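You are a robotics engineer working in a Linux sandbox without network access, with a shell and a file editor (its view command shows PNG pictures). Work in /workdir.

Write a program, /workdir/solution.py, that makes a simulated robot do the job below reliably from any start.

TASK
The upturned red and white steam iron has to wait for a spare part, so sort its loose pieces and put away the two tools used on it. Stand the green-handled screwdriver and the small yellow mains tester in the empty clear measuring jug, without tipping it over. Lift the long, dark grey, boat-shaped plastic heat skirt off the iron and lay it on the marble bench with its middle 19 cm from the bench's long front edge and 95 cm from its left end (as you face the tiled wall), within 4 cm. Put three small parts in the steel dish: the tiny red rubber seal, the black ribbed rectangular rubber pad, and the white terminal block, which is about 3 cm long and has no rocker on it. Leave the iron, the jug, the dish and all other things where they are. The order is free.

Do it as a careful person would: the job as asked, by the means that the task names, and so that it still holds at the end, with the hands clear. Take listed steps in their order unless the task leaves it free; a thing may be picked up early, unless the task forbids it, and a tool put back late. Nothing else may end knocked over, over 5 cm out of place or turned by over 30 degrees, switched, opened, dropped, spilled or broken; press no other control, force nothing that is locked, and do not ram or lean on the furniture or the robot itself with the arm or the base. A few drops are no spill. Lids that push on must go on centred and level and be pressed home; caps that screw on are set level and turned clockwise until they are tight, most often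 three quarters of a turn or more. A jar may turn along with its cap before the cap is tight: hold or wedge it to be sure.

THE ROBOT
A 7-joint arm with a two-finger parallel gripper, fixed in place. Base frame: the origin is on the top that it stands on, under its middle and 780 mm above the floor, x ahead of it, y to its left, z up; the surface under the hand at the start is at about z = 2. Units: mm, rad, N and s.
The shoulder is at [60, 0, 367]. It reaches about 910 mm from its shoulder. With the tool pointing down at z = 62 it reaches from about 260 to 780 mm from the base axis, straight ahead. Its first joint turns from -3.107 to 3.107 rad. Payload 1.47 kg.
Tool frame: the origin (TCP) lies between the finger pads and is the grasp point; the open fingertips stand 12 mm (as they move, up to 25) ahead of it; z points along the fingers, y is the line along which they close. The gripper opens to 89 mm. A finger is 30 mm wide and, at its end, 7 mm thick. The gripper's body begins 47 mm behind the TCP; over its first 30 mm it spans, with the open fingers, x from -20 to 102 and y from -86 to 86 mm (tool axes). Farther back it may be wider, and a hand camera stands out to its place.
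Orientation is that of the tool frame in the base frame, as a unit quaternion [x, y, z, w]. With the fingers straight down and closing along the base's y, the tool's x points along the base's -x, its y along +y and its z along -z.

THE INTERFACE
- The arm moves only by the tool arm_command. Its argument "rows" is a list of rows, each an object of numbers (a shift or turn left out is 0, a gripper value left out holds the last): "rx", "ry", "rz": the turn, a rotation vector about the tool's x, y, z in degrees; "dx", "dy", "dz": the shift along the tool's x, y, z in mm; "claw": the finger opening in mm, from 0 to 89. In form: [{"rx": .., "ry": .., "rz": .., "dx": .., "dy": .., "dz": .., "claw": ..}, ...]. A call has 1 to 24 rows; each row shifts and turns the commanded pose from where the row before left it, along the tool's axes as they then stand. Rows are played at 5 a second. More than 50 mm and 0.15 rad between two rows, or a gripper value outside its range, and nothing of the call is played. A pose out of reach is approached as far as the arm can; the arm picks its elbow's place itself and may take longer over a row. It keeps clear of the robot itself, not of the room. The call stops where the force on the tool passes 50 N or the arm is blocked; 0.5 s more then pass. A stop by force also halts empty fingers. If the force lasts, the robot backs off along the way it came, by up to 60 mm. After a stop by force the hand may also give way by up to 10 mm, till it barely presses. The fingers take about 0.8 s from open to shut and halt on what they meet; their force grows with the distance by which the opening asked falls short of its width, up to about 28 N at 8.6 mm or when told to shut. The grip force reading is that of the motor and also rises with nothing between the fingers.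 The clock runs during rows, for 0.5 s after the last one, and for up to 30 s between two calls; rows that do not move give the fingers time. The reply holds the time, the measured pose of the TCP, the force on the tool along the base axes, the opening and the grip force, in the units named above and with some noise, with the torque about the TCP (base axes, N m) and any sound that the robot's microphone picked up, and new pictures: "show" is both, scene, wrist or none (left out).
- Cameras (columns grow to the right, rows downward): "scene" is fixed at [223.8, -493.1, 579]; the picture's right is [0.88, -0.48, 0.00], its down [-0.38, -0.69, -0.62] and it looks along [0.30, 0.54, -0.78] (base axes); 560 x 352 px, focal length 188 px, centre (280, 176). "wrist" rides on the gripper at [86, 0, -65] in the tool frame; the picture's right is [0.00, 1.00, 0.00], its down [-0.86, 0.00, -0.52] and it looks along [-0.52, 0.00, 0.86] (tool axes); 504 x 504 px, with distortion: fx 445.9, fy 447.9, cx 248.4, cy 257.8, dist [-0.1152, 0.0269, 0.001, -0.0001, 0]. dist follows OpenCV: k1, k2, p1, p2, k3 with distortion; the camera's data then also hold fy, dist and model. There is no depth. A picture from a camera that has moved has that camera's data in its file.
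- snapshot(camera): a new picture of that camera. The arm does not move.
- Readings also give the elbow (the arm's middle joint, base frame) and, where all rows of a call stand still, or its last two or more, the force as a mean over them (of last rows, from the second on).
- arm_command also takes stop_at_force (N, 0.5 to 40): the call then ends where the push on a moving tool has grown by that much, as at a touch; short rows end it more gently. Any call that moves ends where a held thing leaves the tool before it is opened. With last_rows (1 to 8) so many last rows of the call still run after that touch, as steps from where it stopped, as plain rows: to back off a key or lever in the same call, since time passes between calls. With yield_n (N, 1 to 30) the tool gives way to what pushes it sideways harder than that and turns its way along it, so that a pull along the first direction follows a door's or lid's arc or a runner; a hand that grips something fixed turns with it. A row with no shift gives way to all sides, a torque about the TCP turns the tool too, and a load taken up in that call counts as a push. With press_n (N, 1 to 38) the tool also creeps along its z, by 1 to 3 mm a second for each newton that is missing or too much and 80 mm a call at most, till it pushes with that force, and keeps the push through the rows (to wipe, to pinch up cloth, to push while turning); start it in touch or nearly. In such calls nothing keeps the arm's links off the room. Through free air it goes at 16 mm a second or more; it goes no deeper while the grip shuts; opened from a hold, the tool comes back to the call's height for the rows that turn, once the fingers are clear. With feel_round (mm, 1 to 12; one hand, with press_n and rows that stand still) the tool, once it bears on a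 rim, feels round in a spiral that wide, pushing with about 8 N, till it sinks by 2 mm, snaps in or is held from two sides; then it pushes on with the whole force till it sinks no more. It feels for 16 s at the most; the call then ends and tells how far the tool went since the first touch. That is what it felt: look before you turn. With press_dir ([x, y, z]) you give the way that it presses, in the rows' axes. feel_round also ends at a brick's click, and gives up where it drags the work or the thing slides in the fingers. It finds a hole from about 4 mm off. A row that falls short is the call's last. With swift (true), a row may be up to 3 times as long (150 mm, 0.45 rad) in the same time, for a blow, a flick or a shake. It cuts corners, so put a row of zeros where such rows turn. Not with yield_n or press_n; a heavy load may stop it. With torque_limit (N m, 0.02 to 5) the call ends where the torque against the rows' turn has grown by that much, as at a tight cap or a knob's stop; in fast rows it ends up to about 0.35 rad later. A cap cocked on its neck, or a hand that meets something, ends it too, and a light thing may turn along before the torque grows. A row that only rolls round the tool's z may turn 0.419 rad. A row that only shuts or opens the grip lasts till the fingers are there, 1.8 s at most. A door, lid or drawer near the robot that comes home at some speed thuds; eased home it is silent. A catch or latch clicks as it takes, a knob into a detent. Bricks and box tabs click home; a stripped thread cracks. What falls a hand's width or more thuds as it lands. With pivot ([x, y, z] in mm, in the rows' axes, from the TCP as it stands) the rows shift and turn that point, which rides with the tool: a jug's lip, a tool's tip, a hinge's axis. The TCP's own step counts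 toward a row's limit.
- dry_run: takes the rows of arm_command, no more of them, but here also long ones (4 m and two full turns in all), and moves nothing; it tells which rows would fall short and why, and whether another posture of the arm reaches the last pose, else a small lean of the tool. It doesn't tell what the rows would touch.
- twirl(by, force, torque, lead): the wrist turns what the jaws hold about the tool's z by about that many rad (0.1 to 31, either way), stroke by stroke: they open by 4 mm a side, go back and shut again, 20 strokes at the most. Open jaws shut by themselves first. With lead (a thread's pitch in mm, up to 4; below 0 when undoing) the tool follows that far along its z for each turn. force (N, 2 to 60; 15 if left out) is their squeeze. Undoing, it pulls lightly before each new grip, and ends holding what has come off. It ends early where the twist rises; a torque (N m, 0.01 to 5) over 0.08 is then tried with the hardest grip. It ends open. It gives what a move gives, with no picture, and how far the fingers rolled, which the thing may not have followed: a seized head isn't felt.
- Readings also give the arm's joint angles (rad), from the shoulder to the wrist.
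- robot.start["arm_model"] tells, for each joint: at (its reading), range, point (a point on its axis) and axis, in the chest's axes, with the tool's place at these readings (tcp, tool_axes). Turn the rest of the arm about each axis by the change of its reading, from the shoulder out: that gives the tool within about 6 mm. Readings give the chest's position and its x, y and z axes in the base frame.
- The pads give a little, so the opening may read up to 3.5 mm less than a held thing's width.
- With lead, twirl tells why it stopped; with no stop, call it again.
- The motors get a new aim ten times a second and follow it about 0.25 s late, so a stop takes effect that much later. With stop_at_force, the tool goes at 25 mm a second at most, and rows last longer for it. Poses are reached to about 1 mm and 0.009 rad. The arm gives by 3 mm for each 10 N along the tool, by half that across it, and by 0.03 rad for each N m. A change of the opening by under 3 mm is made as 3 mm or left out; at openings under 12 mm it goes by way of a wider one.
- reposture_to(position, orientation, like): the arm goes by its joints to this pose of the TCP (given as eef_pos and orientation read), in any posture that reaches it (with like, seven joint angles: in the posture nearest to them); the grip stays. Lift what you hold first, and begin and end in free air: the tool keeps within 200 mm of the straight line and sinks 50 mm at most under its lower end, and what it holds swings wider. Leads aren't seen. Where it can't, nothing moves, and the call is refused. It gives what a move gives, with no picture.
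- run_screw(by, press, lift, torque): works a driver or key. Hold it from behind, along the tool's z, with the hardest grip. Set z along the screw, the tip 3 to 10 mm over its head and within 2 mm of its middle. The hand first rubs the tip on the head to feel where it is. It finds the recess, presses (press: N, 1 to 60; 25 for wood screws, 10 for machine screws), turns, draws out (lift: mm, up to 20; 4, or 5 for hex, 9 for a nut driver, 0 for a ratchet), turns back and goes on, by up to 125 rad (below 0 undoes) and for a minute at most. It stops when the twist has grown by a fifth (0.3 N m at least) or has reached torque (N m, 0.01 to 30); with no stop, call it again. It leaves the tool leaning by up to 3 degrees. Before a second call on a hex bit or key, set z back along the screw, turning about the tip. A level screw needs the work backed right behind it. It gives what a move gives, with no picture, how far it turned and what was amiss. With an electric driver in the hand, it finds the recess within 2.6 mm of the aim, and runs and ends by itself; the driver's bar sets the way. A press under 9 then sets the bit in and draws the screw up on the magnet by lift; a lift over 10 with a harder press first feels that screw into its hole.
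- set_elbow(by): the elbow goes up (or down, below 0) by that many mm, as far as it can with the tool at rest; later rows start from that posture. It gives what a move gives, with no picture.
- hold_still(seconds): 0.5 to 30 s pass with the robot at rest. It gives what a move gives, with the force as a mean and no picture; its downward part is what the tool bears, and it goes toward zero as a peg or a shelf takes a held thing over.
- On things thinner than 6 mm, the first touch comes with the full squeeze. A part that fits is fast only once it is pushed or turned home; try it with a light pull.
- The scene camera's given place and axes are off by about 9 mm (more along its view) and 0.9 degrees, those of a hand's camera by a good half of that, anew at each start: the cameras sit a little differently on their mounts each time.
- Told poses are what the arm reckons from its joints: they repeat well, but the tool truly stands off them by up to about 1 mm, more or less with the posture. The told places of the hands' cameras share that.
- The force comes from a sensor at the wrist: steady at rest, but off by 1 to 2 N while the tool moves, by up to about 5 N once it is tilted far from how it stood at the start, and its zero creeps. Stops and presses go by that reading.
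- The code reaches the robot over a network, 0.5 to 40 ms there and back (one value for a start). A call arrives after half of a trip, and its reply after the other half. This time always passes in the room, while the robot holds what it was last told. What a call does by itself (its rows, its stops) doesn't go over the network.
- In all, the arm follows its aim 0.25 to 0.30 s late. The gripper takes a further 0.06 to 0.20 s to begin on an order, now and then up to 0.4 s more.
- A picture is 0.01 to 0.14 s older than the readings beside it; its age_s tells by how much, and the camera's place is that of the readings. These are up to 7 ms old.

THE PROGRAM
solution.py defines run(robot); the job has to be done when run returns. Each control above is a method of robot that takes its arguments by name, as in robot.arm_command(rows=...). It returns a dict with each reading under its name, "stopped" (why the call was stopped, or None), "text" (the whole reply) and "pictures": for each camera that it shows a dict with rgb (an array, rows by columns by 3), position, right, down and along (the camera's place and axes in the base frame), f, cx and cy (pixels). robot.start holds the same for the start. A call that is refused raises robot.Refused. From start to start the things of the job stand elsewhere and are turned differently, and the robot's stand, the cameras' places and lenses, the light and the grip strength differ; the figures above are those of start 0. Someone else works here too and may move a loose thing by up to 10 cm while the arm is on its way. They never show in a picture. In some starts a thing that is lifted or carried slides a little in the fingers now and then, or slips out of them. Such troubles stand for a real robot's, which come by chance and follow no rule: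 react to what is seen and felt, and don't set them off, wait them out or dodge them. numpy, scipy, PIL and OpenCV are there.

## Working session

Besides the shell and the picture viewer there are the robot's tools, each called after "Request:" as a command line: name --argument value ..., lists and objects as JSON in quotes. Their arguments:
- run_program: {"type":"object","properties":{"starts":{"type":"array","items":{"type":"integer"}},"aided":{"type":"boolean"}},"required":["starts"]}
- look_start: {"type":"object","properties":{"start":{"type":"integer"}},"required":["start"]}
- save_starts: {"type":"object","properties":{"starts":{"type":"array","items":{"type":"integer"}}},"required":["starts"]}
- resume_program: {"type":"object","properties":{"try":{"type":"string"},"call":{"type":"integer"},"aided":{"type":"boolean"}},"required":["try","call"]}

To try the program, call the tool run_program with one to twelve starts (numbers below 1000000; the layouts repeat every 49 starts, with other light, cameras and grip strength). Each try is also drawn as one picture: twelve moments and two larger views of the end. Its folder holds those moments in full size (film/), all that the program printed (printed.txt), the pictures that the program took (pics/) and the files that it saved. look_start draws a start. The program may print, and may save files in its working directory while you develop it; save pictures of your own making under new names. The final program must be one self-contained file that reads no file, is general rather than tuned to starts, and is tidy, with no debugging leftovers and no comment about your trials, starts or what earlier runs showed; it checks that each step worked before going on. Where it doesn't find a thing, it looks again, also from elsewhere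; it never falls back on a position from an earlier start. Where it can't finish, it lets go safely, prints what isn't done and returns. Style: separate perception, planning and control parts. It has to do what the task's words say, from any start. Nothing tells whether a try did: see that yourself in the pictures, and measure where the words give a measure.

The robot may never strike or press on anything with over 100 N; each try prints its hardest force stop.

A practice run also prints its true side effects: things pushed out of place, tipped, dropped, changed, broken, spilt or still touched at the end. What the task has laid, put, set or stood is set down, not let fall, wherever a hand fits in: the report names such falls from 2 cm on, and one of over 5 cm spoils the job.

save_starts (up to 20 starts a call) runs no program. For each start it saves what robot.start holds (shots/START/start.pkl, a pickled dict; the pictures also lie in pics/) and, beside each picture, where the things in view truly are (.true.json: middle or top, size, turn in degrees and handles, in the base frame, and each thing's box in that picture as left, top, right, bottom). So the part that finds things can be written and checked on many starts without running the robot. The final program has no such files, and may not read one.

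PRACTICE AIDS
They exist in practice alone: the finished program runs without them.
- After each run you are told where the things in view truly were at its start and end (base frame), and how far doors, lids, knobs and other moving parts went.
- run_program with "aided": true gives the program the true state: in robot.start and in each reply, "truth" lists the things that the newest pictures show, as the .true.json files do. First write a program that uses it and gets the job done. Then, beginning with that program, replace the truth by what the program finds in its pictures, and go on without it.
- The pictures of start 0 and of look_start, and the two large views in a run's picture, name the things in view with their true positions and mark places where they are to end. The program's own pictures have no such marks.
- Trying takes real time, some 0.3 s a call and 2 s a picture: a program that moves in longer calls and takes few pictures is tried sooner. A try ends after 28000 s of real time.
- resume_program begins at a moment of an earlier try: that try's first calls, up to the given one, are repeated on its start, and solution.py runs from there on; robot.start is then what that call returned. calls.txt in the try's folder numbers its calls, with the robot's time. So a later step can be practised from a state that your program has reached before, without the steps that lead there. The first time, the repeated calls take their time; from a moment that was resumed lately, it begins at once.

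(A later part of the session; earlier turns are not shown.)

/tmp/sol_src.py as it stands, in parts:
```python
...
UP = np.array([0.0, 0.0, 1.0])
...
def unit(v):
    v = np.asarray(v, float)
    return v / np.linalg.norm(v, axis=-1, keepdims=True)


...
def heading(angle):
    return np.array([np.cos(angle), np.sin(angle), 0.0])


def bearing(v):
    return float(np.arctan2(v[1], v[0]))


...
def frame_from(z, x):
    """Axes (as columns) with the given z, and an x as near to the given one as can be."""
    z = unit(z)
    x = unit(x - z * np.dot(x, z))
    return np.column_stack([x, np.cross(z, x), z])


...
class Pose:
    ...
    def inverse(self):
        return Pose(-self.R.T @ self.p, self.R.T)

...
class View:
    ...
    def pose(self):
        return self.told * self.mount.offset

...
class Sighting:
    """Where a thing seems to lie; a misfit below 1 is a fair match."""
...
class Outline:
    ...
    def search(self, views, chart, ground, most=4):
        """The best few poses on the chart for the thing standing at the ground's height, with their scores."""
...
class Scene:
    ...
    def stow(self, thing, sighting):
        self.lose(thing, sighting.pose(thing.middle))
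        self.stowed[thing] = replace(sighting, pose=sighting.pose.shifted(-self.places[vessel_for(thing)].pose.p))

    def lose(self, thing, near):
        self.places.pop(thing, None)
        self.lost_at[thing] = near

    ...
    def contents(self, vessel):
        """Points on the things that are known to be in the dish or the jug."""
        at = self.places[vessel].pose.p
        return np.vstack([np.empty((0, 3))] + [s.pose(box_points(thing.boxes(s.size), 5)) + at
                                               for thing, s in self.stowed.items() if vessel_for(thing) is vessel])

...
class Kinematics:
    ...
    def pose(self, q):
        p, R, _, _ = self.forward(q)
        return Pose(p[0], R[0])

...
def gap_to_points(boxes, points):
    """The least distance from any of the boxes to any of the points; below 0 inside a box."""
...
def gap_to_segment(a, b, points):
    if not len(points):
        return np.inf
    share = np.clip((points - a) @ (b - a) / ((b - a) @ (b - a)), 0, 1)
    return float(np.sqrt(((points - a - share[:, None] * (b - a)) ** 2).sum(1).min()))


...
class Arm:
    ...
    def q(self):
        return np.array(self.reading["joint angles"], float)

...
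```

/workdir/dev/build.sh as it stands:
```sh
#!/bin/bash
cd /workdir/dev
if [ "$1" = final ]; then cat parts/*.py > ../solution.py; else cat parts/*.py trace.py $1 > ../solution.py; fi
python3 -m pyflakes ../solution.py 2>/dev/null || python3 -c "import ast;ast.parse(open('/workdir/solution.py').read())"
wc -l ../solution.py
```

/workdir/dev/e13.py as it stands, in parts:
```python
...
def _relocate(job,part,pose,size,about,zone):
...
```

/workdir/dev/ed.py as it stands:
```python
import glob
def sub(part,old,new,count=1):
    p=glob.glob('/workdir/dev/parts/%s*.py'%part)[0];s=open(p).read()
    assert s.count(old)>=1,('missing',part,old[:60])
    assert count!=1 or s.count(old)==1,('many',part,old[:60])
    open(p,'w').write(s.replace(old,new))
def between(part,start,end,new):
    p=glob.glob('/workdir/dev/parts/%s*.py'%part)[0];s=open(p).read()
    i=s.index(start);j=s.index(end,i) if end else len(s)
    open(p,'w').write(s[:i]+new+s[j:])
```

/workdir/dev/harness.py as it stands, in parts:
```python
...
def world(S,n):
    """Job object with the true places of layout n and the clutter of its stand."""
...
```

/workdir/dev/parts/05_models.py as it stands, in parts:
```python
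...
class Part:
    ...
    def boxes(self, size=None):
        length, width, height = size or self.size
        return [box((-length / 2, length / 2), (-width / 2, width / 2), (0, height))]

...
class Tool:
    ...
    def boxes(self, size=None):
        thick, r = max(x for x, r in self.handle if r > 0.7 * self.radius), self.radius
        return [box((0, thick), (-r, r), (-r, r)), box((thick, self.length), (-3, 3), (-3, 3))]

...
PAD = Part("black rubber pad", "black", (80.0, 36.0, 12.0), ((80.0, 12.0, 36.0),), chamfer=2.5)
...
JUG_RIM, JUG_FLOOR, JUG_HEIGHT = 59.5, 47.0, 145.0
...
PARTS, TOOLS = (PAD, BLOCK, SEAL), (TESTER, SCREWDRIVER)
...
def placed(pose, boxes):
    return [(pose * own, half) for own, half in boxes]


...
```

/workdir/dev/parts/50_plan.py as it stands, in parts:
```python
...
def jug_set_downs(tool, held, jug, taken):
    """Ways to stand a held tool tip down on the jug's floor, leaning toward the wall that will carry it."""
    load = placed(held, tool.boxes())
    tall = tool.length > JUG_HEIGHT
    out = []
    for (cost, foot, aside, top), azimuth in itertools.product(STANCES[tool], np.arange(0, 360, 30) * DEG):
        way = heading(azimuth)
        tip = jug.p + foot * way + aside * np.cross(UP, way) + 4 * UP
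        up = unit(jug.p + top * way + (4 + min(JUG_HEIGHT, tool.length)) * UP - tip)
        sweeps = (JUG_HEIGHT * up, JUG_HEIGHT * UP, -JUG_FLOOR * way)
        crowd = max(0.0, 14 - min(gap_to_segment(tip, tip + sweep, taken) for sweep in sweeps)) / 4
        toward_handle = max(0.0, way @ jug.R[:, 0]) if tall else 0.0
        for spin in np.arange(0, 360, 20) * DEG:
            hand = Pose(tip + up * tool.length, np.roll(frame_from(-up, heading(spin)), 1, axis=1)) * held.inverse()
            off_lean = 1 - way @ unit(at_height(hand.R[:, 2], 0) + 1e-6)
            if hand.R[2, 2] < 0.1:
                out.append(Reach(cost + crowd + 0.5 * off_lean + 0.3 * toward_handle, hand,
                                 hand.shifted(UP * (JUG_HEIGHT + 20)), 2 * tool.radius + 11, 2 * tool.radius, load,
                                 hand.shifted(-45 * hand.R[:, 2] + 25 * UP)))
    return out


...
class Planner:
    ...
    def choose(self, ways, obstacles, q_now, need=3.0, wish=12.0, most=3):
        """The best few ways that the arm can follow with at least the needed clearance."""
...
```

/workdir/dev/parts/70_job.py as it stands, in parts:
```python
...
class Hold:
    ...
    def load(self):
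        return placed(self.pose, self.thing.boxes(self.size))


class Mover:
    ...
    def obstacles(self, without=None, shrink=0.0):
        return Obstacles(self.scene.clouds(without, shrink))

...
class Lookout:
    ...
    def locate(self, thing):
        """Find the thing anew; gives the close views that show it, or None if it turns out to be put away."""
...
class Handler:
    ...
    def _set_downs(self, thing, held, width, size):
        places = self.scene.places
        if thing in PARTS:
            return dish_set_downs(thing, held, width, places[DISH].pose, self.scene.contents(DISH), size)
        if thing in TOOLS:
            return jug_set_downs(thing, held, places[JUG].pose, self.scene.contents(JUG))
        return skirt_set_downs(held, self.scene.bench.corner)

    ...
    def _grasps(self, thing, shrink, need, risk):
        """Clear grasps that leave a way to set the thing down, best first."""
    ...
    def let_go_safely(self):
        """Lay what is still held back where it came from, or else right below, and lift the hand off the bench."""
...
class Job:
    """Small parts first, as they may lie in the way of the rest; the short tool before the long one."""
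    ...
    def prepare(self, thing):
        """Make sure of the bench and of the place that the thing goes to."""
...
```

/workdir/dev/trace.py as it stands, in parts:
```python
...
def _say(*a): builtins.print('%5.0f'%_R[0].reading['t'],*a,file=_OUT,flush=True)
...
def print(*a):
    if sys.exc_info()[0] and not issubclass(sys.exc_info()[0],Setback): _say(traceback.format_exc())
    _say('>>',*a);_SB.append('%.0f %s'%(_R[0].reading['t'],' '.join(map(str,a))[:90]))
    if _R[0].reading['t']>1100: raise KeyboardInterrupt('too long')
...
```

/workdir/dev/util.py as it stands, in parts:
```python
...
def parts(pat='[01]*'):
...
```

```bash
cd /workdir/dev; cat > t50.py <<'EOF'
import pickle,glob,numpy as np,re,collections
rows=[]
for d in sorted(glob.glob('/workdir/runs/0[23]*_*')):
    if d[14:17]<'026': continue
    try: L=pickle.load(open(d+'/log.pkl','rb'))
    except Exception: continue
    seq=[];J=None;drv=False
    for e in L['log']:
        T=e['truth']
        if 'measuring jug' in T: J=np.array(T['measuring jug']['centre'])
        g=T.get('green screwdriver')
        if g and J is not None and np.hypot(*(np.array(g['centre'])-J)[:2])<50 and not e['held']: drv=True
        t=T.get('yellow mains tester')
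        if t and J is not None and e['held']!='yellow mains tester' and np.hypot(*(np.array(t['centre'])-J)[:2])<50 and t['centre'][2]>30:
            seq.append((drv,180-t['tilt']))
    if not seq: continue
    tr=open(d+'/trace.txt').read().split('\n');down=''
    for i,l in enumerate(tr):
        if 'in jug' in l and 'yellow' in l and 'False' not in l:
            down=[x for x in tr[:i] if ' down ' in x][-1];break
    a=[s[1] for s in seq if not s[0]];b=[s[1] for s in seq if s[0]]
    rows.append((d[14:],a[0] if a else None,b[-1] if b else None,J[:2].round().tolist(),down.strip()[4:]))
print(len(rows),collections.Counter((r[1] and r[1]>30,r[2] and r[2]>30) for r in rows))
for r in rows:
    if (r[1] or 0)>30 or (r[2] or 0)>30: print(*r)
print()
for r in [r for r in rows if (r[2] or 0)<30][-12:]: print(*r)
EOF
python t50.py
```

```text
38 Counter({(False, False): 33, (False, True): 4, (False, None): 1})
033_start327 10 45 [843.0, -75.0]   down p(846 -63 128) z(51 30 -80) x(-70 -40 -59) c1.5 q(-6 50 -5 60 37 46 121) short 2.0
036_start503 14 42 [894.0, -75.0]   down p(896 -87 126) z(57 -33 -75) x(-65 37 -66) c4.2 q(-5 62 5 44 -34 40 -134) short 2.1
036_start505 13 47 [893.0, -75.0]   down p(893 -91 127) z(61 -5 -79) x(-77 20 -60) c4.7 q(-14 60 16 49 -18 36 -166) short 2.4
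038_start502 20 47 [892.0, -75.0]   down p(890 -55 127) z(58 4 -81) x(-79 -21 -57) c4.3 q(-4 59 -2 48 11 38 157) short 1.3

033_start330 16 17 [643.0, 175.0]   down p(626 195 128) z(0 60 -80) x(-0 -80 -60) c1.6 q(11 23 -4 98 44 62 75) short 0.7
033_start342 14 15 [893.0, -75.0]   down p(891 -81 128) z(53 -30 -79) x(-69 40 -61) c4.8 q(-4 64 4 39 -27 46 -139) short 0.8
036_start323 17 17 [843.0, -74.0]   down p(846 -84 128) z(52 -29 -81) x(-69 41 -59) c1.8 q(-7 47 6 66 -32 37 -133) short 1.2
036_start330 16 16 [643.0, 175.0]   down p(626 195 128) z(0 60 -80) x(0 -80 -60) c1.8 q(11 23 -4 98 44 62 74) short -0.4
036_start502 18 18 [893.0, -75.0]   down p(894 -82 127) z(58 -33 -75) x(-65 37 -67) c3.3 q(2 60 -9 48 -19 37 -138) short 0.7
036_start504 17 17 [893.0, -75.0]   down p(894 -83 126) z(57 -33 -75) x(-65 37 -66) c3.8 q(-5 61 5 46 -34 40 -134) short 0.1
036_start506 15 None [643.0, 175.0]   down p(626 196 128) z(0 59 -81) x(1 -81 -59) c1.7 q(11 23 -4 98 44 61 74) short -1.0
036_start507 15 15 [579.0, -331.0]   down p(587 -309 128) z(52 30 -80) x(-69 -40 -60) c1.9 q(-36 21 -5 102 47 53 81) short 0.6
036_start508 16 16 [893.0, -75.0]   down p(896 -83 127) z(57 -33 -75) x(-65 38 -66) c3.9 q(-4 62 5 43 -34 41 -134) short -0.3
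036_start509 13 14 [579.0, -331.0]   down p(587 -307 128) z(52 29 -80) x(-70 -40 -59) c1.7 q(-35 21 -5 102 47 53 82) short 2.2
038_start506 16 16 [643.0, 175.0]   down p(645 166 128) z(52 -30 -80) x(-69 40 -60) c1.8 q(17 16 7 111 -51 41 -91) short 0.9
038_start507 17 17 [579.0, -331.0]   down p(569 -338 128) z(-0 -59 -81) x(0 81 -59) c1.8 q(-29 20 6 104 -48 50 -84) short 0.2
```

```bash
cd /workdir/dev; cat > t51.py <<'EOF'
import pickle,glob,numpy as np,re,collections
np.set_printoptions(precision=0,suppress=True)
for d in sorted(glob.glob('/workdir/runs/03[1-8]_*')):
    try: L=pickle.load(open(d+'/log.pkl','rb'))
    except Exception: continue
    J=None;drv=None;t0=t1=None
    for e in L['log']:
        T=e['truth']
        if 'measuring jug' in T: J=np.array(T['measuring jug']['centre'])
        g=T.get('green screwdriver')
        if g and J is not None and np.hypot(*(np.array(g['centre'])-J)[:2])<50 and not e['held']: drv=g
        t=T.get('yellow mains tester')
        if t and J is not None and e['held']!='yellow mains tester' and np.hypot(*(np.array(t['centre'])-J)[:2])<50 and t['centre'][2]>30:
            if drv is None: t0=t
            else: t1=t
    if not(t0 and t1): continue
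    tr=open(d+'/trace.txt').read().split('\n')
    for i,l in enumerate(tr):
        if 'in jug' in l and 'green' in l and 'False' not in l:
            down=[x for x in tr[:i] if ' down ' in x][-1];break
    p=np.array(re.search(r'p\((.*?)\)',down).group(1).split(),float)-J
    c0=(np.array(t0['centre'])-J)[:2];c=(np.array(drv['centre'])-J)[:2]
    az=lambda v:np.degrees(np.arctan2(v[1],v[0]))
    print(d[14:],'T r%.0f az%4.0f tilt%d->%d'%(np.hypot(*c0),az(c0),180-t0['tilt'],180-t1['tilt']),'| D hand r%.0f az%4.0f final az%4.0f'%(np.hypot(*p[:2]),az(p),az(c)),'rel %.0f'%((az(p)-az(c0)+180)%360-180),down.split()[-1],'SLID'*(t1['tilt']<150))
EOF
python t51.py
```

```text
031_start215 T r25 az-111 tilt15->15 | D hand r35 az  49 final az  86 rel 160 -2.0 
031_start216 T r17 az  45 tilt18->18 | D hand r25 az -43 final az-112 rel -88 8.8 
031_start221 T r19 az -47 tilt17->17 | D hand r58 az 120 final az 120 rel 167 2.2 
031_start223 T r24 az-118 tilt17->17 | D hand r35 az  53 final az  82 rel 171 2.1 
031_start224 T r36 az  56 tilt11->11 | D hand r23 az -23 final az  68 rel -80 11.0 
031_start227 T r25 az-113 tilt15->15 | D hand r36 az  54 final az  78 rel 168 2.1 
031_start230 T r22 az -43 tilt14->14 | D hand r56 az 120 final az 117 rel 163 5.7 
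031_start235 T r21 az  43 tilt15->15 | D hand r27 az -48 final az-108 rel -91 2.9 
032_start321 T r32 az  58 tilt15->15 | D hand r23 az -15 final az  72 rel -73 4.0 
032_start334 T r33 az  59 tilt15->15 | D hand r25 az  18 final az  77 rel -40 9.0 
032_start335 T r22 az  56 tilt15->15 | D hand r24 az -45 final az-112 rel -101 1.7 
032_start336 T r21 az  49 tilt15->15 | D hand r23 az -43 final az-101 rel -92 1.3 
032_start337 T r19 az  47 tilt16->16 | D hand r26 az -47 final az-112 rel -94 -0.6 
032_start338 T r20 az -41 tilt15->16 | D hand r55 az 118 final az 120 rel 159 1.2 
032_start339 T r31 az  57 tilt15->16 | D hand r26 az-118 final az-168 rel -174 2.4 
032_start340 T r23 az  50 tilt13->13 | D hand r25 az -50 final az-106 rel -100 6.0 
032_start341 T r19 az -39 tilt16->16 | D hand r55 az 118 final az 120 rel 157 0.6 
033_start309 T r18 az -41 tilt17->17 | D hand r58 az 119 final az 101 rel 159 5.5 
033_start312 T r21 az -45 tilt15->14 | D hand r65 az 143 final az-177 rel -172 3.4 
033_start316 T r32 az  56 tilt15->15 | D hand r25 az-116 final az-166 rel -172 6.8 
033_start323 T r22 az  56 tilt16->16 | D hand r24 az -45 final az-112 rel -101 2.2 
033_start324 T r34 az 116 tilt17->17 | D hand r25 az -47 final az-108 rel -162 5.0 
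033_start327 T r26 az  47 tilt10->45 | D hand r26 az  40 final az 166 rel -6 20.5 SLID
033_start330 T r35 az 117 tilt16->17 | D hand r22 az -43 final az-112 rel -160 2.3 
033_start342 T r22 az -47 tilt14->15 | D hand r58 az 120 final az 141 rel 167 6.2 
036_start323 T r19 az -43 tilt17->17 | D hand r25 az  45 final az 113 rel 88 7.4 
036_start330 T r34 az 114 tilt16->16 | D hand r48 az 138 final az 147 rel 24 2.1 
036_start502 T r17 az -50 tilt18->18 | D hand r58 az 120 final az 122 rel 170 2.7 
036_start503 T r21 az -53 tilt14->42 | D hand r29 az -56 final az 178 rel -4 17.9 SLID
036_start504 T r19 az -47 tilt17->17 | D hand r57 az 121 final az 120 rel 169 3.7 
036_start505 T r22 az -36 tilt13->47 | D hand r26 az -50 final az-141 rel -14 14.6 SLID
036_start507 T r32 az  58 tilt15->15 | D hand r23 az -15 final az  68 rel -73 2.5 
036_start508 T r20 az -45 tilt16->16 | D hand r56 az 120 final az 120 rel 165 0.0 
036_start509 T r33 az  57 tilt13->14 | D hand r25 az-113 final az-165 rel -171 3.3 
038_start502 T r16 az  45 tilt20->47 | D hand r36 az 106 final az 124 rel 61 1.2 SLID
038_start506 T r20 az -49 tilt16->16 | D hand r38 az 131 final az 141 rel 180 2.0 
038_start507 T r22 az-117 tilt17->17 | D hand r36 az  72 final az  83 rel -171 1.5 
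```

```bash
cd /workdir/dev; for r in 033_start327 036_start503 036_start505; do echo $r; awk '/in jug.*yellow/{f=1} f{print} /in jug.*green/{if(f)exit}' ../runs/$r/trace.txt | cut -c1-170; done
```

```text
033_start327
  214   in jug #28 yellow: tilt 14 {'centre': [861.0, -56.0, 71.0], 'tilt': 170} 
  220 sight green #29 x1: (392 69 16) 0° m0.32 ERR (-1 -1) 
  220   grasps 8 (0, 4.0, 0.3) [23s]
  252   follow #30: (389 69 16) 0° m0.27 ERR (-4 -1) 
  256   down p(316 68 28) z(17 0 -98) x(-98 -1 -17) c5.8 q(17 7 11 153 153 -13 53) short 0.3 
  259   holds w 29.3 [23s]
  262   !! refused; glide from (-4 15 20 132 108 -5 30) to (698 -0 254)
  267 sight measuring jug #31 x1: (844 -74 2) 1° m0.51 ERR (1 1) 
  282   down p(862 -55 191) z(78 45 -44) x(38 21 90) c2.0 q(-7 44 -4 71 82 37 -97) short 28.5 
  289 sight measuring jug #33 x1: (844 -73 2) 1° m0.54 ERR (1 2) 
  303   down p(863 -58 188) z(76 46 -47) x(47 12 88) c2.3 q(-8 45 -5 69 78 39 -86) short 20.5 
  313 sight measuring jug #36 x2: (844 -73 2) -0° m0.57 ERR (1 2) 
  313   in jug #36 green: tilt 28 {'centre': [814.0, -68.0, 106.0], 'tilt': 149} 
036_start503
  198   in jug #28 yellow: tilt 14 {'centre': [907.0, -92.0, 70.0], 'tilt': 166} 
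  202 sight green #29 x1: (444 71 16) 0° m0.32 ERR (1 1) 
  202   grasps 8 (0, 4.0, 0.3) [7s]
  216   follow #30: (443 70 16) -0° m0.31 ERR (0 -0) 
  220   down p(365 70 30) z(50 -0 -87) x(-87 1 -50) c5.4 q(10 -1 5 166 -153 16 -14) short -0.2 
  223   !! stop stopped in row 4: the held thing left the tool; the commanded pose is now the measured one (364 70 84) f [-0.2, 0.4, -0.4]
  224 >> the green screwdriver slipped from the fingers
  232 sight green #31 x1: (442 73 16) 0° m0.34 ERR (1 1) 
  232   grasps 8 (0, 4.0, 0.3) [7s]
  246   follow #32: (440 72 16) -0° m0.24 ERR (-1 -0) 
  251   down p(365 72 30) z(34 -0 -94) x(-94 1 -34) c5.4 q(24 3 -18 158 -136 2 -38) short 0.5 
  254   holds w 29.3 [7s]
  260 sight measuring jug #33 x1: (896 -76 2) 0° m0.52 ERR (3 -1) 
  276   down p(910 -99 191) z(71 -36 -60) x(46 -41 79) c2.5 q(7 58 -24 52 -8 24 45) short 17.9 
  284 sight measuring jug #36 x2: (895 -76 2) 0° m0.49 ERR (1 -1) 
  284   in jug #36 green: tilt 27 {'centre': [861.0, -74.0, 102.0], 'tilt': 146} 
036_start505
  209   in jug #30 yellow: tilt 14 {'centre': [911.0, -88.0, 70.0], 'tilt': 167} 
  213 sight green #31 x1: (440 68 16) -0° m0.32 ERR (-3 -2) 
  213   grasps 8 (0, 4.0, 0.3) [7s]
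  228   follow #32: (441 69 16) 0° m0.25 ERR (-2 -1) 
  232   down p(366 69 30) z(34 -0 -94) x(-94 0 -34) c5.2 q(23 3 -17 158 -137 2 -37) short 0.5 
  235   holds w 29.0 [7s]
  242 sight measuring jug #33 x1: (893 -76 2) 0° m0.51 ERR (-0 -1) 
  256   down p(910 -95 194) z(70 -41 -59) x(51 -29 81) c2.1 q(9 58 -26 51 -12 26 43) short 14.6 
  264 sight measuring jug #36 x2: (892 -76 2) 0° m0.55 ERR (-1 -1) 
  264   in jug #36 green: tilt 29 {'centre': [876.0, -89.0, 106.0], 'tilt': 149} 
```

```bash
cd /workdir/dev; export OMP_NUM_THREADS=1; python - <<'EOF'
from ed import *
sub('50','''        sweeps = (JUG_HEIGHT * up, JUG_HEIGHT * UP, -JUG_FLOOR * way)
        crowd = max(0.0, 14 - min(gap_to_segment(tip, tip + sweep, taken) for sweep in sweeps)) / 4
''','''        sweeps = (JUG_HEIGHT * up, JUG_HEIGHT * UP, -JUG_FLOOR * way)
        handle = gap_to_segment(tip + (tool.length - tool.coloured) * up, tip + tool.length * up, taken) - tool.radius
        crowd = max(0.0, 14 - min(gap_to_segment(tip, tip + sweep, taken) for sweep in sweeps)) / 4
        crowd += max(0.0, 12 - handle) / 2
''')
EOF
cat > t52.py <<'EOF'
import sys;from harness import *
S=parts('[0-7]*')
for n,azs in ((0,(-45,45)),(2,(47,-43,56)),(1,(57,-115)),(16,(116,-49))):
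  j,k=world(S,n);sc=j.scene;H=j.handler
  for p in S.PARTS: sc.places.pop(p,None)
  J=sc.places[S.JUG].pose.p
  for az in azs:
    w=S.heading(az*S.DEG);up=S.unit(0.25*w+S.UP);tip=J+6*w+4*S.UP
    sc.stow(S.TESTER,S.Sighting(S.Pose(tip+up*131,np.roll(S.frame_from(-up,S.UP),1,axis=1)),1.0))
    tool=S.SCREWDRIVER;pl=sc.places[tool]
    g=H._grasps(tool,0,4.0,0.3) or H._grasps(tool,0,0.5,0.7);out=[]
    for way_ in g[:3]:
        held=way_.pose.inverse()*pl.pose;ob=j.mover.obstacles(tool)
        d=H.planner.choose(H._set_downs(tool,held,way_.width,None),ob,way_.q,most=4)[0];goal=d.pose*held
        out.append('c%.1f lean%.0f -> c%.1f az%.0f gap%.0f'%(way_.cost,np.degrees(np.arccos(-way_.pose.R[2,2])),d.cost,S.bearing(goal.p-J)/S.DEG,S.gap_to_points(S.placed(goal,tool.boxes()),sc.contents(S.JUG))))
    print(k,az,' | '.join(out),flush=True)
EOF
python t52.py
```

```text
A -45 c6.1 lean20 -> c3.4 az51 gap19 | c6.3 lean30 -> c3.4 az-111 gap15 | c6.4 lean0 -> c3.3 az111 gap14
A 45 c6.0 lean20 -> c3.4 az-21 gap15 | c6.3 lean30 -> c3.3 az-159 gap14 | c6.4 lean0 -> c3.3 az111 gap15
C 47 c6.4 lean20 -> c2.7 az-21 gap16 | c7.0 lean10 -> c3.3 az111 gap14 | c7.1 lean10 -> c3.2 az-21 gap16
C -43 c6.7 lean20 -> c3.0 az21 gap15 | c6.8 lean10 -> c2.9 az21 gap15 | c7.0 lean10 -> c3.3 az111 gap14
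C 56 c6.4 lean20 -> c2.7 az-21 gap19 | c7.0 lean10 -> c3.3 az111 gap12 | c7.1 lean10 -> c3.2 az-21 gap19
B 57 c3.7 lean30 -> c2.6 az-81 gap16 | c4.4 lean40 -> c2.6 az-159 gap15 | c4.5 lean20 -> c2.6 az-81 gap16
B -115 c3.9 lean30 -> c2.7 az21 gap16 | c4.5 lean40 -> c2.6 az21 gap16 | c4.6 lean20 -> c2.7 az21 gap16
D 116 c4.2 lean20 -> c2.5 az-99 gap15 | c4.6 lean20 -> c2.5 az-99 gap15 | c4.9 lean20 -> c2.5 az-99 gap15
D -49 c4.3 lean20 -> c2.6 az81 gap16 | c4.7 lean20 -> c2.6 az81 gap16 | c5.0 lean20 -> c2.6 az81 gap16
```

```bash
cd /workdir/dev; cat e13.py
```

```text
# ---- experiment: topple parts onto several grounds and photograph them
_rng=np.random.default_rng(1)
def _true(job,part):
    t=_T[_NAMES[part]];lo,hi=t['foot_top_z'];c=np.array(t['centre'],float)
    sizes=[part.size]+([(26.,11.,17.),(17.,11.,26.)] if part is BLOCK else [(80.,12.,36.)])
    size=min(sizes,key=lambda s:abs(s[2]-(hi-lo)))
    return c,lo,size
def _downs(job,held,size,width,about,zone,count):
    sc=job.scene;b=sc.bench;ways=[];k=0 if about=='x' else 1
    new=list(size)
    if about is not None: new[1-k],new[2]=size[2],size[1-k]
    load=placed(held,PAD.boxes(size))
    for n in range(count):
        yaw=_rng.uniform(0,6.28)
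        y={'marble':_rng.uniform(90,190),'edge':b.mat_corner[1]+_rng.uniform(-15,15),'mat':b.mat_corner[1]+_rng.uniform(45,160)}.get(zone,0)
        p=b.edge([_rng.uniform(380,700),y,0]);p[2]=b.ground(p)
        if zone=='dish': p=sc.places[DISH].pose.p+_rng.uniform(0,52-size[0]/2)*heading(_rng.uniform(0,6.28))+14*UP
        for sg in (0,) if about is None else (1,-1):
            R=turn(UP*yaw)@turn(np.eye(3)[k]*sg*np.pi/2)
            g=Pose(p+(new[2]/2+1)*UP-R@(size[2]/2*UP),R);hand=g*held.inverse()
            if hand.R[2,2]>-0.3: continue
            hand=hand.shifted(UP*max(0,p[2]+1-lowest(placed(hand,finger_boxes(width)))))
            ways.append(Reach(_rng.uniform(0,1),hand,hand.shifted(60*UP),min(89,width+14),width,load));_GO[id(hand)]=upright(p,yaw),tuple(new),hand
    return ways
_GO={}
def _relocate(job,part,pose,size,about,zone):
    sc,mv,pl,arm=job.scene,job.mover,job.mover.planner,job.mover.arm
    sc.note(part,Sighting(pose,0.1,size));ob=mv.obstacles(part)
    if about is None: ch,_=job.handler._plan_grasp(part);pose=sc.places[part].pose
    else:
        k=0 if about=='x' else 1;span=size[k];op=min(89,span+22);ch=[]
        for s,t in itertools.product((1,-1),(-45,45,-35,35,-25,55,-55)):
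            w=grasp(0,pinch_pose(pose.p,s*pose.R[:,k],t*DEG,pose.p[2],0.85*size[2],span,op),op,span)
            for w in pl.choose([w],ob,arm.q,1.0,most=1):
                if not ch and pl.choose(_downs(job,w.pose.inverse()*pose,size,span,about,zone,100),ob,w.q,3.0,most=1): ch.append(w)
    if not ch: _say('cannot take',part.name,about);return pose,size
    w=mv.travel(ch,mv.obstacles());arm.grip(w.opening);mv.feel_down(w,48,0);arm.grip(0)
    width=arm.opening;held=arm.pose.inverse()*pose
    mv.hold=Hold(part,held,size,width,w);sc.places.pop(part);mv.glide(w.away,70.)
    ob=mv.obstacles();ch=pl.choose(_downs(job,held,size,width,about,zone,500),ob,arm.q,3.0)
    w=mv.travel(ch,ob);mv.feel_down(w,30,0);mv.hold=None;arm.grip(w.opening);arm.wait(.6);mv.glide(w.hover,60.)
    g,new,_=_GO[id(w.pose)]
    if new[0]<new[1]: new=(new[1],new[0],new[2]);g=g*upright((0,0,0),np.pi/2)
    sc.note(part,Sighting(g,0.1,new))
    _CTX.append(('data',part.name,zone,new))
    for d,sw,off in ((270,8,30),(270,-20,0),(270,20,50),(240,-18,10),(480,12,40)):
        job.lookout.look_at(g.p+off*heading(_rng.uniform(0,6.28)),d,(sw,))
    _CTX.pop()
    c,lo,tsize=_true(job,part);_say('put',part.name,zone,new,'true',c,tsize,'yaw',_T[_NAMES[part]]['yaw'],bearing(g.R[:,0])/DEG)
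    return Pose(at_height(c,lo),g.R),tsize
def _experiment(job):
    global _rng
    _rng=np.random.default_rng(int(job.mover.arm.q.sum()*1e4)%100000+int(time.time()))
    job.prepare(PAD)
    for part,steps in ((PAD,((None,'mat'),(None,'marble'),('x','marble'),(None,'edge'),(None,'mat'),(None,'dish'))),
                       (BLOCK,((None,'marble'),('x','marble'),('x','marble'),('y','marble'),(_rng.choice(['x','y',None]),'marble'),(None,'edge'),(None,'dish')))):
        job.lookout.locate(part);s=job.scene.places[part];state=s.pose,s.size
        for about,zone in steps:
            try: state=_relocate(job,part,*state,about,zone)
            except Exception as e:
                _say(traceback.format_exc());job.handler.let_go_safely();state=None
            if state is None: break
Job.run=_experiment
```

```bash
cd /workdir/dev; python - <<'EOF'
s=open('e13.py').read()
s=s[:s.index('def _experiment')].replace("((270,8,30),(270,-20,0),(270,20,50),(240,-18,10),(480,12,40))","((270,8,30),)")
s+='''
_run=Job.run;Job.THINGS=PARTS
def _experiment(job):
    global _rng
    _rng=np.random.default_rng(int(job.mover.arm.q.sum()*1e4)%100000+int(time.time()))
    job.prepare(PAD)
    job.lookout.locate(PAD);s=job.scene.places[PAD];state=s.pose,s.size
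    for about,zone in ((None,'marble'),('x','marble'),(None,_rng.choice(['edge','mat']))):
        try: state=_relocate(job,PAD,*state,about,zone)
        except Exception as e:
            _say(traceback.format_exc());job.handler.let_go_safely();break
    job.scene.lose(PAD,state[0].p+70*heading(_rng.uniform(0,6.28)))
    _run(job)
Job.run=_experiment
'''
open('e15.py','w').write(s)
EOF
./build.sh e15.py
```

```text
2431 ../solution.py
```

Request:
run_program --starts '[401,404,330,507]' --aided true

```text
start 401: the program ran to its end; ended at 299 s after 208 calls; force stops 0; side effects: none; picture: runs/039_start401/film.png
truly, at the start (base frame, mm): green screwdriver middle [363.0, 90.0, 17.0], turned 45.0 degrees; measuring jug middle [579.0, -331.0, 75.0], turned -45.0 degrees; yellow mains tester middle [463.0, -209.0, 9.0], turned -45.0 degrees; iron heat skirt middle [648.0, 175.0, 161.0], turned 102.0 degrees; bench front strip top [323.0, -313.0, 0.0], turned -45.0 degrees; red steam seal middle [480.0, -109.0, 6.0], turned 75.0 degrees; steel parts dish middle [382.0, -56.0, 23.0], turned -45.0 degrees; black ribbed rubber pad middle [528.0, -420.0, 6.0], turned 138.0 degrees; terminal block middle [594.0, -79.0, 8.0], turned 120.0 degrees; iron soleplate middle [599.0, -15.0, 35.0], turned -168.0 degrees; iron heel cover middle [555.0, 70.0, 34.0], turned -67.0 degrees; steel terminal screw middle [679.0, -18.0, 43.0], turned to 0.0 degrees (shut 0.0, open 1080.0); brass terminal screw middle [671.0, 21.0, 43.0], turned to 360.0 degrees (shut 0.0, open 1080.0)
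truly, at the end (base frame, mm): green screwdriver middle [363.0, 90.0, 17.0], turned 45.0 degrees; measuring jug middle [579.0, -331.0, 75.0], turned -45.0 degrees; yellow mains tester middle [463.0, -209.0, 9.0], turned -45.0 degrees; bench front strip top [323.0, -313.0, 0.0], turned -45.0 degrees; red steam seal middle [397.0, -28.0, 20.0], turned 25.0 degrees; steel parts dish middle [382.0, -56.0, 23.0], turned -45.0 degrees; black ribbed rubber pad middle [388.0, -65.0, 34.0], turned -1.0 degrees; terminal block middle [386.0, -83.0, 22.0], turned 179.0 degrees; iron heel cover middle [555.0, 70.0, 34.0], turned -67.0 degrees; small screw middle [494.0, 135.0, 29.0], turned 165.0 degrees; iron soleplate middle [599.0, -15.0, 35.0], turned -168.0 degrees; bit case lid middle [480.0, 197.0, 39.0], turned to -0.0 degrees (shut 0.0, open 165.0); screwdriver bit case middle [472.0, 201.0, 30.0], turned -18.0 degrees; steam iron housing middle [684.0, 166.0, 87.0], turned 111.0 degrees
truly, parts that move: steel terminal screw turns from 0 (shut) to 1080 (open) degrees: 0 at the start, 0 to 0 on the way, 0 at the end; brass terminal screw turns from 0 (shut) to 1080 (open) degrees: 360 at the start, 360 to 360 on the way, 360 at the end; bit case lid turns from 0 (shut) to 165 (open) degrees: -0 at the start, -0 to -0 on the way, -0 at the end; large fibre router back antenna turns from 18 (shut) to 95 (open) degrees: 17.7 at the start, 17.7 to 17.7 on the way, 17.7 at the end; round modem antenna turns from 85 (shut) to 95 (open) degrees: 85.1 at the start, 85.1 to 85.1 on the way, 85.1 at the end; skirt's neutral contact slides from 0 (shut) to 2 (open) mm: -0 at the start, -0 to -0 on the way, -0 at the end; skirt's live contact slides from 0 (shut) to 2 (open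) mm: -0 at the start, -0 to -0 on the way, -0 at the end; top right small parts cabinet drawer slides from 0 (shut) to 125 (open) mm: 0 at the start, 0 to 0 on the way, 0 at the end
299 All is put away. cpu 39

start 404: the program ran to its end; ended at 290 s after 214 calls; force stops 0; side effects: none; picture: runs/039_start404/film.png
truly, at the start (base frame, mm): green screwdriver middle [443.0, 70.0, 17.0], turned 90.0 degrees; measuring jug middle [893.0, -75.0, 75.0], turned 0.0 degrees; yellow mains tester middle [725.0, -71.0, 9.0], turned 0.0 degrees; iron heat skirt middle [584.0, 332.0, 161.0], turned 147.0 degrees; bench front strip top [700.0, -243.0, 0.0], turned 0.0 degrees; red steam seal middle [705.0, 83.0, 6.0], turned -111.0 degrees; steel parts dish middle [560.0, -20.0, 23.0], turned 0.0 degrees; black ribbed rubber pad middle [568.0, -180.0, 6.0], turned 129.0 degrees; terminal block middle [595.0, 85.0, 8.0], turned -169.0 degrees; large fibre router back antenna middle [420.0, 424.0, 90.0], turned to 17.7 degrees (shut 18.0, open 95.0); round modem antenna middle [485.0, 554.0, 143.0], turned to 85.1 degrees (shut 85.0, open 95.0); top right small parts cabinet drawer middle [9.0, 514.0, 439.0], slid to 0.0 (shut 0.0, open 125.0); bottom right small parts cabinet drawer middle [9.0, 514.0, 353.0], slid to 0.0 (shut 0.0, open 125.0); skirt's neutral contact middle [649.0, 266.0, 153.0], slid to -0.0 (shut 0.0, open 2.0); large fibre router middle [254.0, 335.0, 51.0], turned 50.0 degrees; skirt's live contact middle [670.0, 300.0, 153.0], slid to -0.0 (shut 0.0, open 2.0)
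truly, at the end (base frame, mm): green screwdriver middle [443.0, 70.0, 17.0], turned 90.0 degrees; measuring jug middle [893.0, -75.0, 75.0], turned 0.0 degrees; yellow mains tester middle [725.0, -71.0, 9.0], turned 0.0 degrees; iron heat skirt middle [584.0, 332.0, 161.0], turned 147.0 degrees; bench front strip top [700.0, -243.0, 0.0], turned 0.0 degrees; red steam seal middle [590.0, -2.0, 20.0], turned -25.0 degrees; steel parts dish middle [560.0, -20.0, 23.0], turned 0.0 degrees; black ribbed rubber pad middle [572.0, -20.0, 34.0], turned -60.0 degrees; terminal block middle [530.0, -46.0, 22.0], turned -166.0 degrees; iron heel cover middle [593.0, 192.0, 34.0], turned -22.0 degrees; small screw middle [504.0, 194.0, 29.0], turned -150.0 degrees; iron soleplate middle [685.0, 163.0, 35.0], turned -123.0 degrees; bit case lid middle [450.0, 229.0, 39.0], turned to -0.0 degrees (shut 0.0, open 165.0); screwdriver bit case middle [442.0, 226.0, 30.0], turned 27.0 degrees; steam iron housing middle [616.0, 351.0, 87.0], turned 156.0 degrees
truly, parts that move: large fibre router back antenna turns from 18 (shut) to 95 (open) degrees: 17.7 at the start, 17.7 to 17.7 on the way, 17.7 at the end; round modem antenna turns from 85 (shut) to 95 (open) degrees: 85.1 at the start, 85.1 to 85.1 on the way, 85.1 at the end; top right small parts cabinet drawer slides from 0 (shut) to 125 (open) mm: 0 at the start, 0 to 0 on the way, 0 at the end; bottom right small parts cabinet drawer slides from 0 (shut) to 125 (open) mm: 0 at the start, 0 to 0 on the way, 0 at the end; skirt's neutral contact slides from 0 (shut) to 2 (open) mm: -0 at the start, -0 to -0 on the way, -0 at the end; skirt's live contact slides from 0 (shut) to 2 (open) mm: -0 at the start, -0 to -0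 on the way, -0 at the end; bit case lid turns from 0 (shut) to 165 (open) degrees: -0 at the start, -0 to -0 on the way, -0 at the end; steel terminal screw turns from 0 (shut) to 1080 (open) degrees: 0 at the start, 0 to 0 on the way, 0 at the end
290 All is put away. cpu 39

start 330: the program ran to its end; ended at 252 s after 183 calls; force stops 0; side effects: none; picture: runs/039_start330/film.png
truly, at the start (base frame, mm): green screwdriver middle [193.0, 320.0, 17.0], turned 90.0 degrees; measuring jug middle [643.0, 175.0, 75.0], turned 0.0 degrees; yellow mains tester middle [475.0, 179.0, 9.0], turned 0.0 degrees; iron heat skirt middle [334.0, 582.0, 161.0], turned 147.0 degrees; bench front strip top [450.0, 7.0, 0.0], turned 0.0 degrees; red steam seal middle [415.0, 318.0, 6.0], turned 16.0 degrees; steel parts dish middle [310.0, 230.0, 23.0], turned 0.0 degrees; black ribbed rubber pad middle [347.0, 62.0, 6.0], turned -73.0 degrees; terminal block middle [534.0, 316.0, 8.0], turned 151.0 degrees
truly, at the end (base frame, mm): green screwdriver middle [193.0, 320.0, 17.0], turned 90.0 degrees; measuring jug middle [643.0, 175.0, 75.0], turned 0.0 degrees; yellow mains tester middle [475.0, 179.0, 9.0], turned 0.0 degrees; iron heat skirt middle [334.0, 582.0, 161.0], turned 147.0 degrees; bench front strip top [450.0, 7.0, 0.0], turned 0.0 degrees; red steam seal middle [288.0, 258.0, 20.0], turned 31.0 degrees; steel parts dish middle [310.0, 230.0, 23.0], turned 0.0 degrees; black ribbed rubber pad middle [322.0, 230.0, 34.0], turned -120.0 degrees; terminal block middle [343.0, 208.0, 22.0], turned -120.0 degrees; iron heel cover middle [343.0, 442.0, 34.0], turned -22.0 degrees; iron soleplate middle [435.0, 413.0, 35.0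], turned -123.0 degrees; bit case lid middle [200.0, 479.0, 39.0], turned to -0.0 degrees (shut 0.0, open 165.0); screwdriver bit case middle [192.0, 476.0, 30.0], turned 27.0 degrees; steam iron housing middle [366.0, 601.0, 87.0], turned 156.0 degrees; braided iron cord middle [344.0, 597.0, 45.0]; long red screwdriver middle [539.0, 483.0, 36.0], turned 3.0 degrees
truly, parts that move: skirt's neutral contact slides from 0 (shut) to 2 (open) mm: -0 at the start, -0 to -0 on the way, -0 at the end; skirt's live contact slides from 0 (shut) to 2 (open) mm: -0 at the start, -0 to -0 on the way, -0 at the end; bit case lid turns from 0 (shut) to 165 (open) degrees: -0 at the start, -0 to -0 on the way, -0 at the end; large fibre router back antenna turns from 18 (shut) to 95 (open) degrees: 17.7 at the start, 17.7 to 17.7 on the way, 17.7 at the end; steel terminal screw turns from 0 (shut) to 1080 (open) degrees: 0 at the start, 0 to 0 on the way, 0 at the end; brass terminal screw turns from 0 (shut) to 1080 (open) degrees: 360 at the start, 360 to 360 on the way, 360 at the end; pliers handle turns from 0 (shut) to 32 (open) degrees: 0 at the start, 0 to 0 on the way, 0 at the end
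252 All is put away. cpu 34

start 507: the program ran to its end; ended at 252 s after 179 calls; force stops 0; side effects: none; picture: runs/039_start507/film.png
truly, at the start (base frame, mm): green screwdriver middle [363.0, 90.0, 17.0], turned 45.0 degrees; measuring jug middle [579.0, -331.0, 75.0], turned -45.0 degrees; yellow mains tester middle [463.0, -209.0, 9.0], turned -45.0 degrees; iron heat skirt middle [648.0, 175.0, 161.0], turned 102.0 degrees; bench front strip top [323.0, -313.0, 0.0], turned -45.0 degrees; red steam seal middle [516.0, -61.0, 6.0], turned -168.0 degrees; steel parts dish middle [382.0, -56.0, 23.0], turned -45.0 degrees; black ribbed rubber pad middle [533.0, -449.0, 6.0], turned 6.0 degrees; terminal block middle [602.0, -87.0, 8.0], turned 6.0 degrees; skirt's neutral contact middle [647.0, 83.0, 153.0], slid to -0.0 (shut 0.0, open 2.0); skirt's live contact middle [686.0, 92.0, 153.0], slid to -0.0 (shut 0.0, open 2.0); iron heel cover middle [555.0, 70.0, 34.0], turned -67.0 degrees; small screw middle [494.0, 135.0, 29.0], turned 165.0 degrees; iron soleplate middle [599.0, -15.0, 35.0], turned -168.0 degrees; bit case lid middle [480.0, 197.0, 39.0], turned to -0.0 degrees (shut 0.0, open 165.0); black cord clamp middle [542.0, 165.0, 29.0], turned -4.0 degrees
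truly, at the end (base frame, mm): green screwdriver middle [363.0, 90.0, 17.0], turned 45.0 degrees; measuring jug middle [579.0, -331.0, 75.0], turned -45.0 degrees; yellow mains tester middle [463.0, -209.0, 9.0], turned -45.0 degrees; iron heat skirt middle [648.0, 175.0, 161.0], turned 102.0 degrees; bench front strip top [323.0, -313.0, 0.0], turned -45.0 degrees; red steam seal middle [353.0, -44.0, 20.0], turned 101.0 degrees; steel parts dish middle [382.0, -56.0, 23.0], turned -45.0 degrees; black ribbed rubber pad middle [403.0, -56.0, 22.0], turned 90.0 degrees; terminal block middle [367.0, -72.0, 22.0], turned 90.0 degrees; iron heel cover middle [555.0, 70.0, 34.0], turned -67.0 degrees; iron soleplate middle [599.0, -15.0, 35.0], turned -168.0 degrees; bit case lid middle [480.0, 197.0, 39.0], turned to -0.0 degrees (shut 0.0, open 165.0); screwdriver bit case middle [472.0, 201.0, 30.0], turned -18.0 degrees; steam iron housing middle [684.0, 166.0, 87.0], turned 111.0 degrees; braided iron cord middle [665.0, 179.0, 45.0]; long red screwdriver middle [723.0, -39.0, 36.0], turned -42.0 degrees
truly, parts that move: skirt's neutral contact slides from 0 (shut) to 2 (open) mm: -0 at the start, -0 to -0 on the way, -0 at the end; skirt's live contact slides from 0 (shut) to 2 (open) mm: -0 at the start, -0 to -0 on the way, -0 at the end; bit case lid turns from 0 (shut) to 165 (open) degrees: -0 at the start, -0 to -0 on the way, -0 at the end; large fibre router back antenna turns from 18 (shut) to 95 (open) degrees: 17.7 at the start, 17.7 to 17.7 on the way, 17.7 at the end; round modem antenna turns from 85 (shut) to 95 (open) degrees: 85.1 at the start, 85.1 to 85.1 on the way, 85.1 at the end; steel terminal screw turns from 0 (shut) to 1080 (open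) degrees: 0 at the start, 0 to 0 on the way, 0 at the end; large fibre router power button slides from 0 (shut) to 2 (open) mm: -0 at the start, -0 to -0 on the way, -0 at the end; large fibre router front antenna turns from 4 (shut) to 95 (open) degrees: 4.4 at the start, 4.4 to 4.4 on the way, 4.4 at the end
252 All is put away. cpu 38
```

```bash
cd /workdir/dev; ./build.sh final; cd ..; python - <<'EOF'
import ast,re
src=open('solution.py').read();tree=ast.parse(src)
names=[]
for n in ast.walk(tree):
    if isinstance(n,(ast.FunctionDef,ast.ClassDef)): names.append(n.name)
    if isinstance(n,ast.Assign):
        for t in n.targets:
            for x in ast.walk(t):
                if isinstance(x,ast.Name): names.append(x.id)
                if isinstance(x,ast.Attribute): names.append(x.attr)
    if isinstance(n,(ast.Import,ast.ImportFrom)): names+=[a.asname or a.name for a in n.names]
print('once:',sorted({n for n in names if len(re.findall(r'\b%s\b'%re.escape(n),src))<2}))
L=src.split('\n');print('long',[(i+1,len(l)) for i,l in enumerate(L) if len(l)>120]);print('trail',[i+1 for i,l in enumerate(L) if l!=l.rstrip()])
# locals assigned and never read
for f in ast.walk(tree):
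    if isinstance(f,ast.FunctionDef):
        st={x.id for x in ast.walk(f) if isinstance(x,ast.Name) and isinstance(x.ctx,ast.Store)}|{a.arg for a in f.args.args}
        ld={x.id for x in ast.walk(f) if isinstance(x,ast.Name) and isinstance(x.ctx,ast.Load)}
        u=st-ld-{'_','self'}
        if u: print(f.name,u)
EOF
cat dev/parts/00_head.py; sed -n 110,200p dev/parts/05_models.py
```

```text
2287 ../solution.py
once: ['__call__', '__mul__']
long [(218, 122), (741, 122), (905, 121), (1155, 125), (1594, 122), (1737, 122), (1756, 121), (1850, 121), (1927, 122), (2217, 121)]
trail []
boxes {'size'}
boxes {'size'}
"""Tidy up round the upturned steam iron.

The seal, the terminal block and the rubber pad go into the steel dish, the two tools are
stood in the measuring jug, and the heat skirt is laid at a measured place on the bench.

Parts: geometry helpers, perception, planning, control, and the job that ties them together.
Units are mm, rad and N in the robot's base frame, where the bench top is z = 0.
"""
import itertools
from dataclasses import dataclass, field, replace
from functools import cached_property

import cv2
import numpy as np
from scipy import ndimage, optimize, spatial
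from scipy.spatial.transform import Rotation

# ======================================================================================
# Geometry helpers
# ======================================================================================

UP = np.array([0.0, 0.0, 1.0])
DEG = np.pi / 180


def unit(v):
    v = np.asarray(v, float)
    return v / np.linalg.norm(v, axis=-1, keepdims=True)


def turn(rotvec):
    return cv2.Rodrigues(np.asarray(rotvec, float))[0]


def rotvec_of(matrix):
    return Rotation.from_matrix(matrix).as_rotvec()


def heading(angle):
    return np.array([np.cos(angle), np.sin(angle), 0.0])


def bearing(v):
    return float(np.arctan2(v[1], v[0]))


def at_height(p, z):
    return np.array([p[0], p[1], z], float)


def flat_distance(a, b):
    return float(np.hypot(a[0] - b[0], a[1] - b[1]))


def wrap(angle, period=2 * np.pi):
    return (angle + period / 2) % period - period / 2


def frame_from(z, x):
    """Axes (as columns) with the given z, and an x as near to the given one as can be."""
    z = unit(z)
    x = unit(x - z * np.dot(x, z))
    return np.column_stack([x, np.cross(z, x), z])


@dataclass
class Pose:
    p: np.ndarray
    R: np.ndarray

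    def __call__(self, points):
        return np.asarray(points, float) @ self.R.T + self.p

    def __mul__(self, other):
        return Pose(self(other.p), self.R @ other.R)

    def inverse(self):
        return Pose(-self.R.T @ self.p, self.R.T)

    def shifted(self, by):
        return Pose(self.p + by, self.R)

    def toward(self, other, share):
        step = rotvec_of(self.R.T @ other.R) * share
        return Pose(self.p + (other.p - self.p) * share, self.R @ turn(step))

    def angle_to(self, other):
        return float(np.linalg.norm(rotvec_of(self.R.T @ other.R)))


def upright(p, yaw):
    return Pose(np.array(p, float), turn(UP * yaw))


    name: str
    height: float
    radius: float
    look_from: float
    shape: tuple

    @property
    def middle(self):
        return 0.7 * self.height * UP

    def boxes(self, size=None):
        return [box(*spans) for spans in self.shape]


SEAL = Part("red rubber seal", "red", (13.4, 13.4, 7.0), ((13.4, 7.0, 13.4),), profile=((6.5, 0), (7, 2), (7, 4), (5, 7)))
BLOCK = Part("white terminal block", "white", (26.0, 17.0, 11.0), ((26.0, 11.0, 17.0), (17.0, 11.0, 26.0)))
PAD = Part("black rubber pad", "black", (80.0, 36.0, 12.0), ((80.0, 12.0, 36.0),), chamfer=2.5)
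TESTER = Tool("yellow mains tester", "yellow", 131.0, ((0, 6), (3, 6.7), (48, 6.7), (78, 5.5), (106, 3)),
              17.0, (35, 30, 40, 25, 45, 20), (0, 5))
SCREWDRIVER = Tool("green screwdriver", "green", 231.0, ((0, 9), (5, 14.5), (70, 14.5), (102, 14), (107, 11)),
                   45.0, (30, 20, 40, 10, 0), (0, 12, 22))

DISH_RIM, DISH_HEIGHT, DISH_FLOOR, DISH_FLOOR_HEIGHT = 74.5, 42.0, 62.0, 14.0
JUG_RIM, JUG_FLOOR, JUG_HEIGHT = 59.5, 47.0, 145.0
JUG_SPOUT, JUG_HANDLE = 73.0, 100.0

# The skirt: origin under the middle of its length, x toward the nose, z up out of its tray.
SKIRT_OUTLINE = np.array([
    (-121, 0, 5), (-121, 52, 5), (-111, 58, 12), (-95, 61, 12), (-75, 62.5, 12), (-47, 63.5, 12),
    (-27, 63, 12), (0, 61, 5), (25, 55.5, 5), (46, 50, 5), (73, 40, 5), (84, 36, 14), (105, 24.5, 15),
    (122, 13.5, 17), (127.5, 0, 17), (122, -13, 17), (95, -29.5, 15), (74, -40, 14), (45, -51.5, 14),
    (19, -58.5, 14), (0, -61, 14), (-23, -63.5, 14), (-49, -64, 14), (-75, -63.5, 14), (-99, -62, 14),
    (-111, -60, 14), (-121, -53, 5)], float)
SKIRT_RINGS = ((35.3, 2.0, 2, 10.7), (44.0, -12.8, 2, 6.7), (-52.5, 4.5, 2, 8.8), (-70.3, -5.3, 4, 7.5),
               (101.5, 0.3, 6, 10.2), (-88.7, 19.8, 7, 4.0), (-88.7, -20.3, 7, 4.0))
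SKIRT_FLOOR = 2.5

DISH = Body("steel dish", DISH_HEIGHT, DISH_RIM, 290.0, ())
JUG = Body("measuring jug", JUG_HEIGHT, JUG_RIM, 310.0, ())
SKIRT = Body("heat skirt", 18.0, 128.0, 350.0,
             (((-127, 20), (-64, 64), (0, 18)), ((20, 75), (-56, 56), (0, 18)), ((75, 127), (-38, 38), (0, 20))))

PARTS, TOOLS = (PAD, BLOCK, SEAL), (TESTER, SCREWDRIVER)
WORK_DEPTH = 900.0      # the hand goes no farther than this from the front edge toward the wall
SKIRT_FROM_FRONT, SKIRT_FROM_LEFT, SKIRT_TOLERANCE = 190.0, 950.0, 40.0


def vessel_for(thing):
    return DISH if thing in PARTS else JUG if thing in TOOLS else None


def ring(radius, z, spacing=6.0):
    angles = np.linspace(0, 2 * np.pi, max(6, int(2 * np.pi * radius / spacing)), endpoint=False)
    return np.column_stack([radius * np.cos(angles), radius * np.sin(angles), np.full(len(angles), z)])


def box_points(boxes, spacing=8.0):
    """Points all over the faces of the boxes."""
    out = []
    for pose, half in boxes:
        ticks = [np.linspace(-h, h, int(2 * h / spacing) + 2) for h in half]
        grid = np.stack(np.meshgrid(*ticks), -1).reshape(-1, 3)
        out.append(pose(grid[(np.abs(grid) >= half - 1e-6).any(1)]))
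    return np.vstack(out)


def placed(pose, boxes):
    return [(pose * own, half) for own, half in boxes]


# The robot's own base plate and column, and the mast behind them.
BASE_PLATE = box_points([box((-125, 150), (-125, 225), (0, 100))], 20)
COLUMN = np.vstack([ring(62, z, 20) + [60, 0, 0] for z in range(100, 440, 20)])
MAST = np.array([-95.0, 180.0])


def dish_points(pose):
    return pose(np.vstack([ring(np.interp(z, [DISH_FLOOR_HEIGHT, DISH_HEIGHT], [DISH_FLOOR + 2, DISH_RIM]), z)
                           for z in np.linspace(4, DISH_HEIGHT, 6)]))


def jug_points(pose):
    wall = [ring(np.interp(z, [0, JUG_HEIGHT], [JUG_FLOOR, JUG_RIM]), z) for z in np.linspace(5, JUG_HEIGHT, 11)]
    extras = box_points([box((JUG_RIM, JUG_HANDLE), (-11, 11), (30, 136)),
                         box((-JUG_SPOUT, -JUG_RIM), (-14, 14), (130, JUG_HEIGHT))], 12)
    return pose(np.vstack(wall + [extras]))
```

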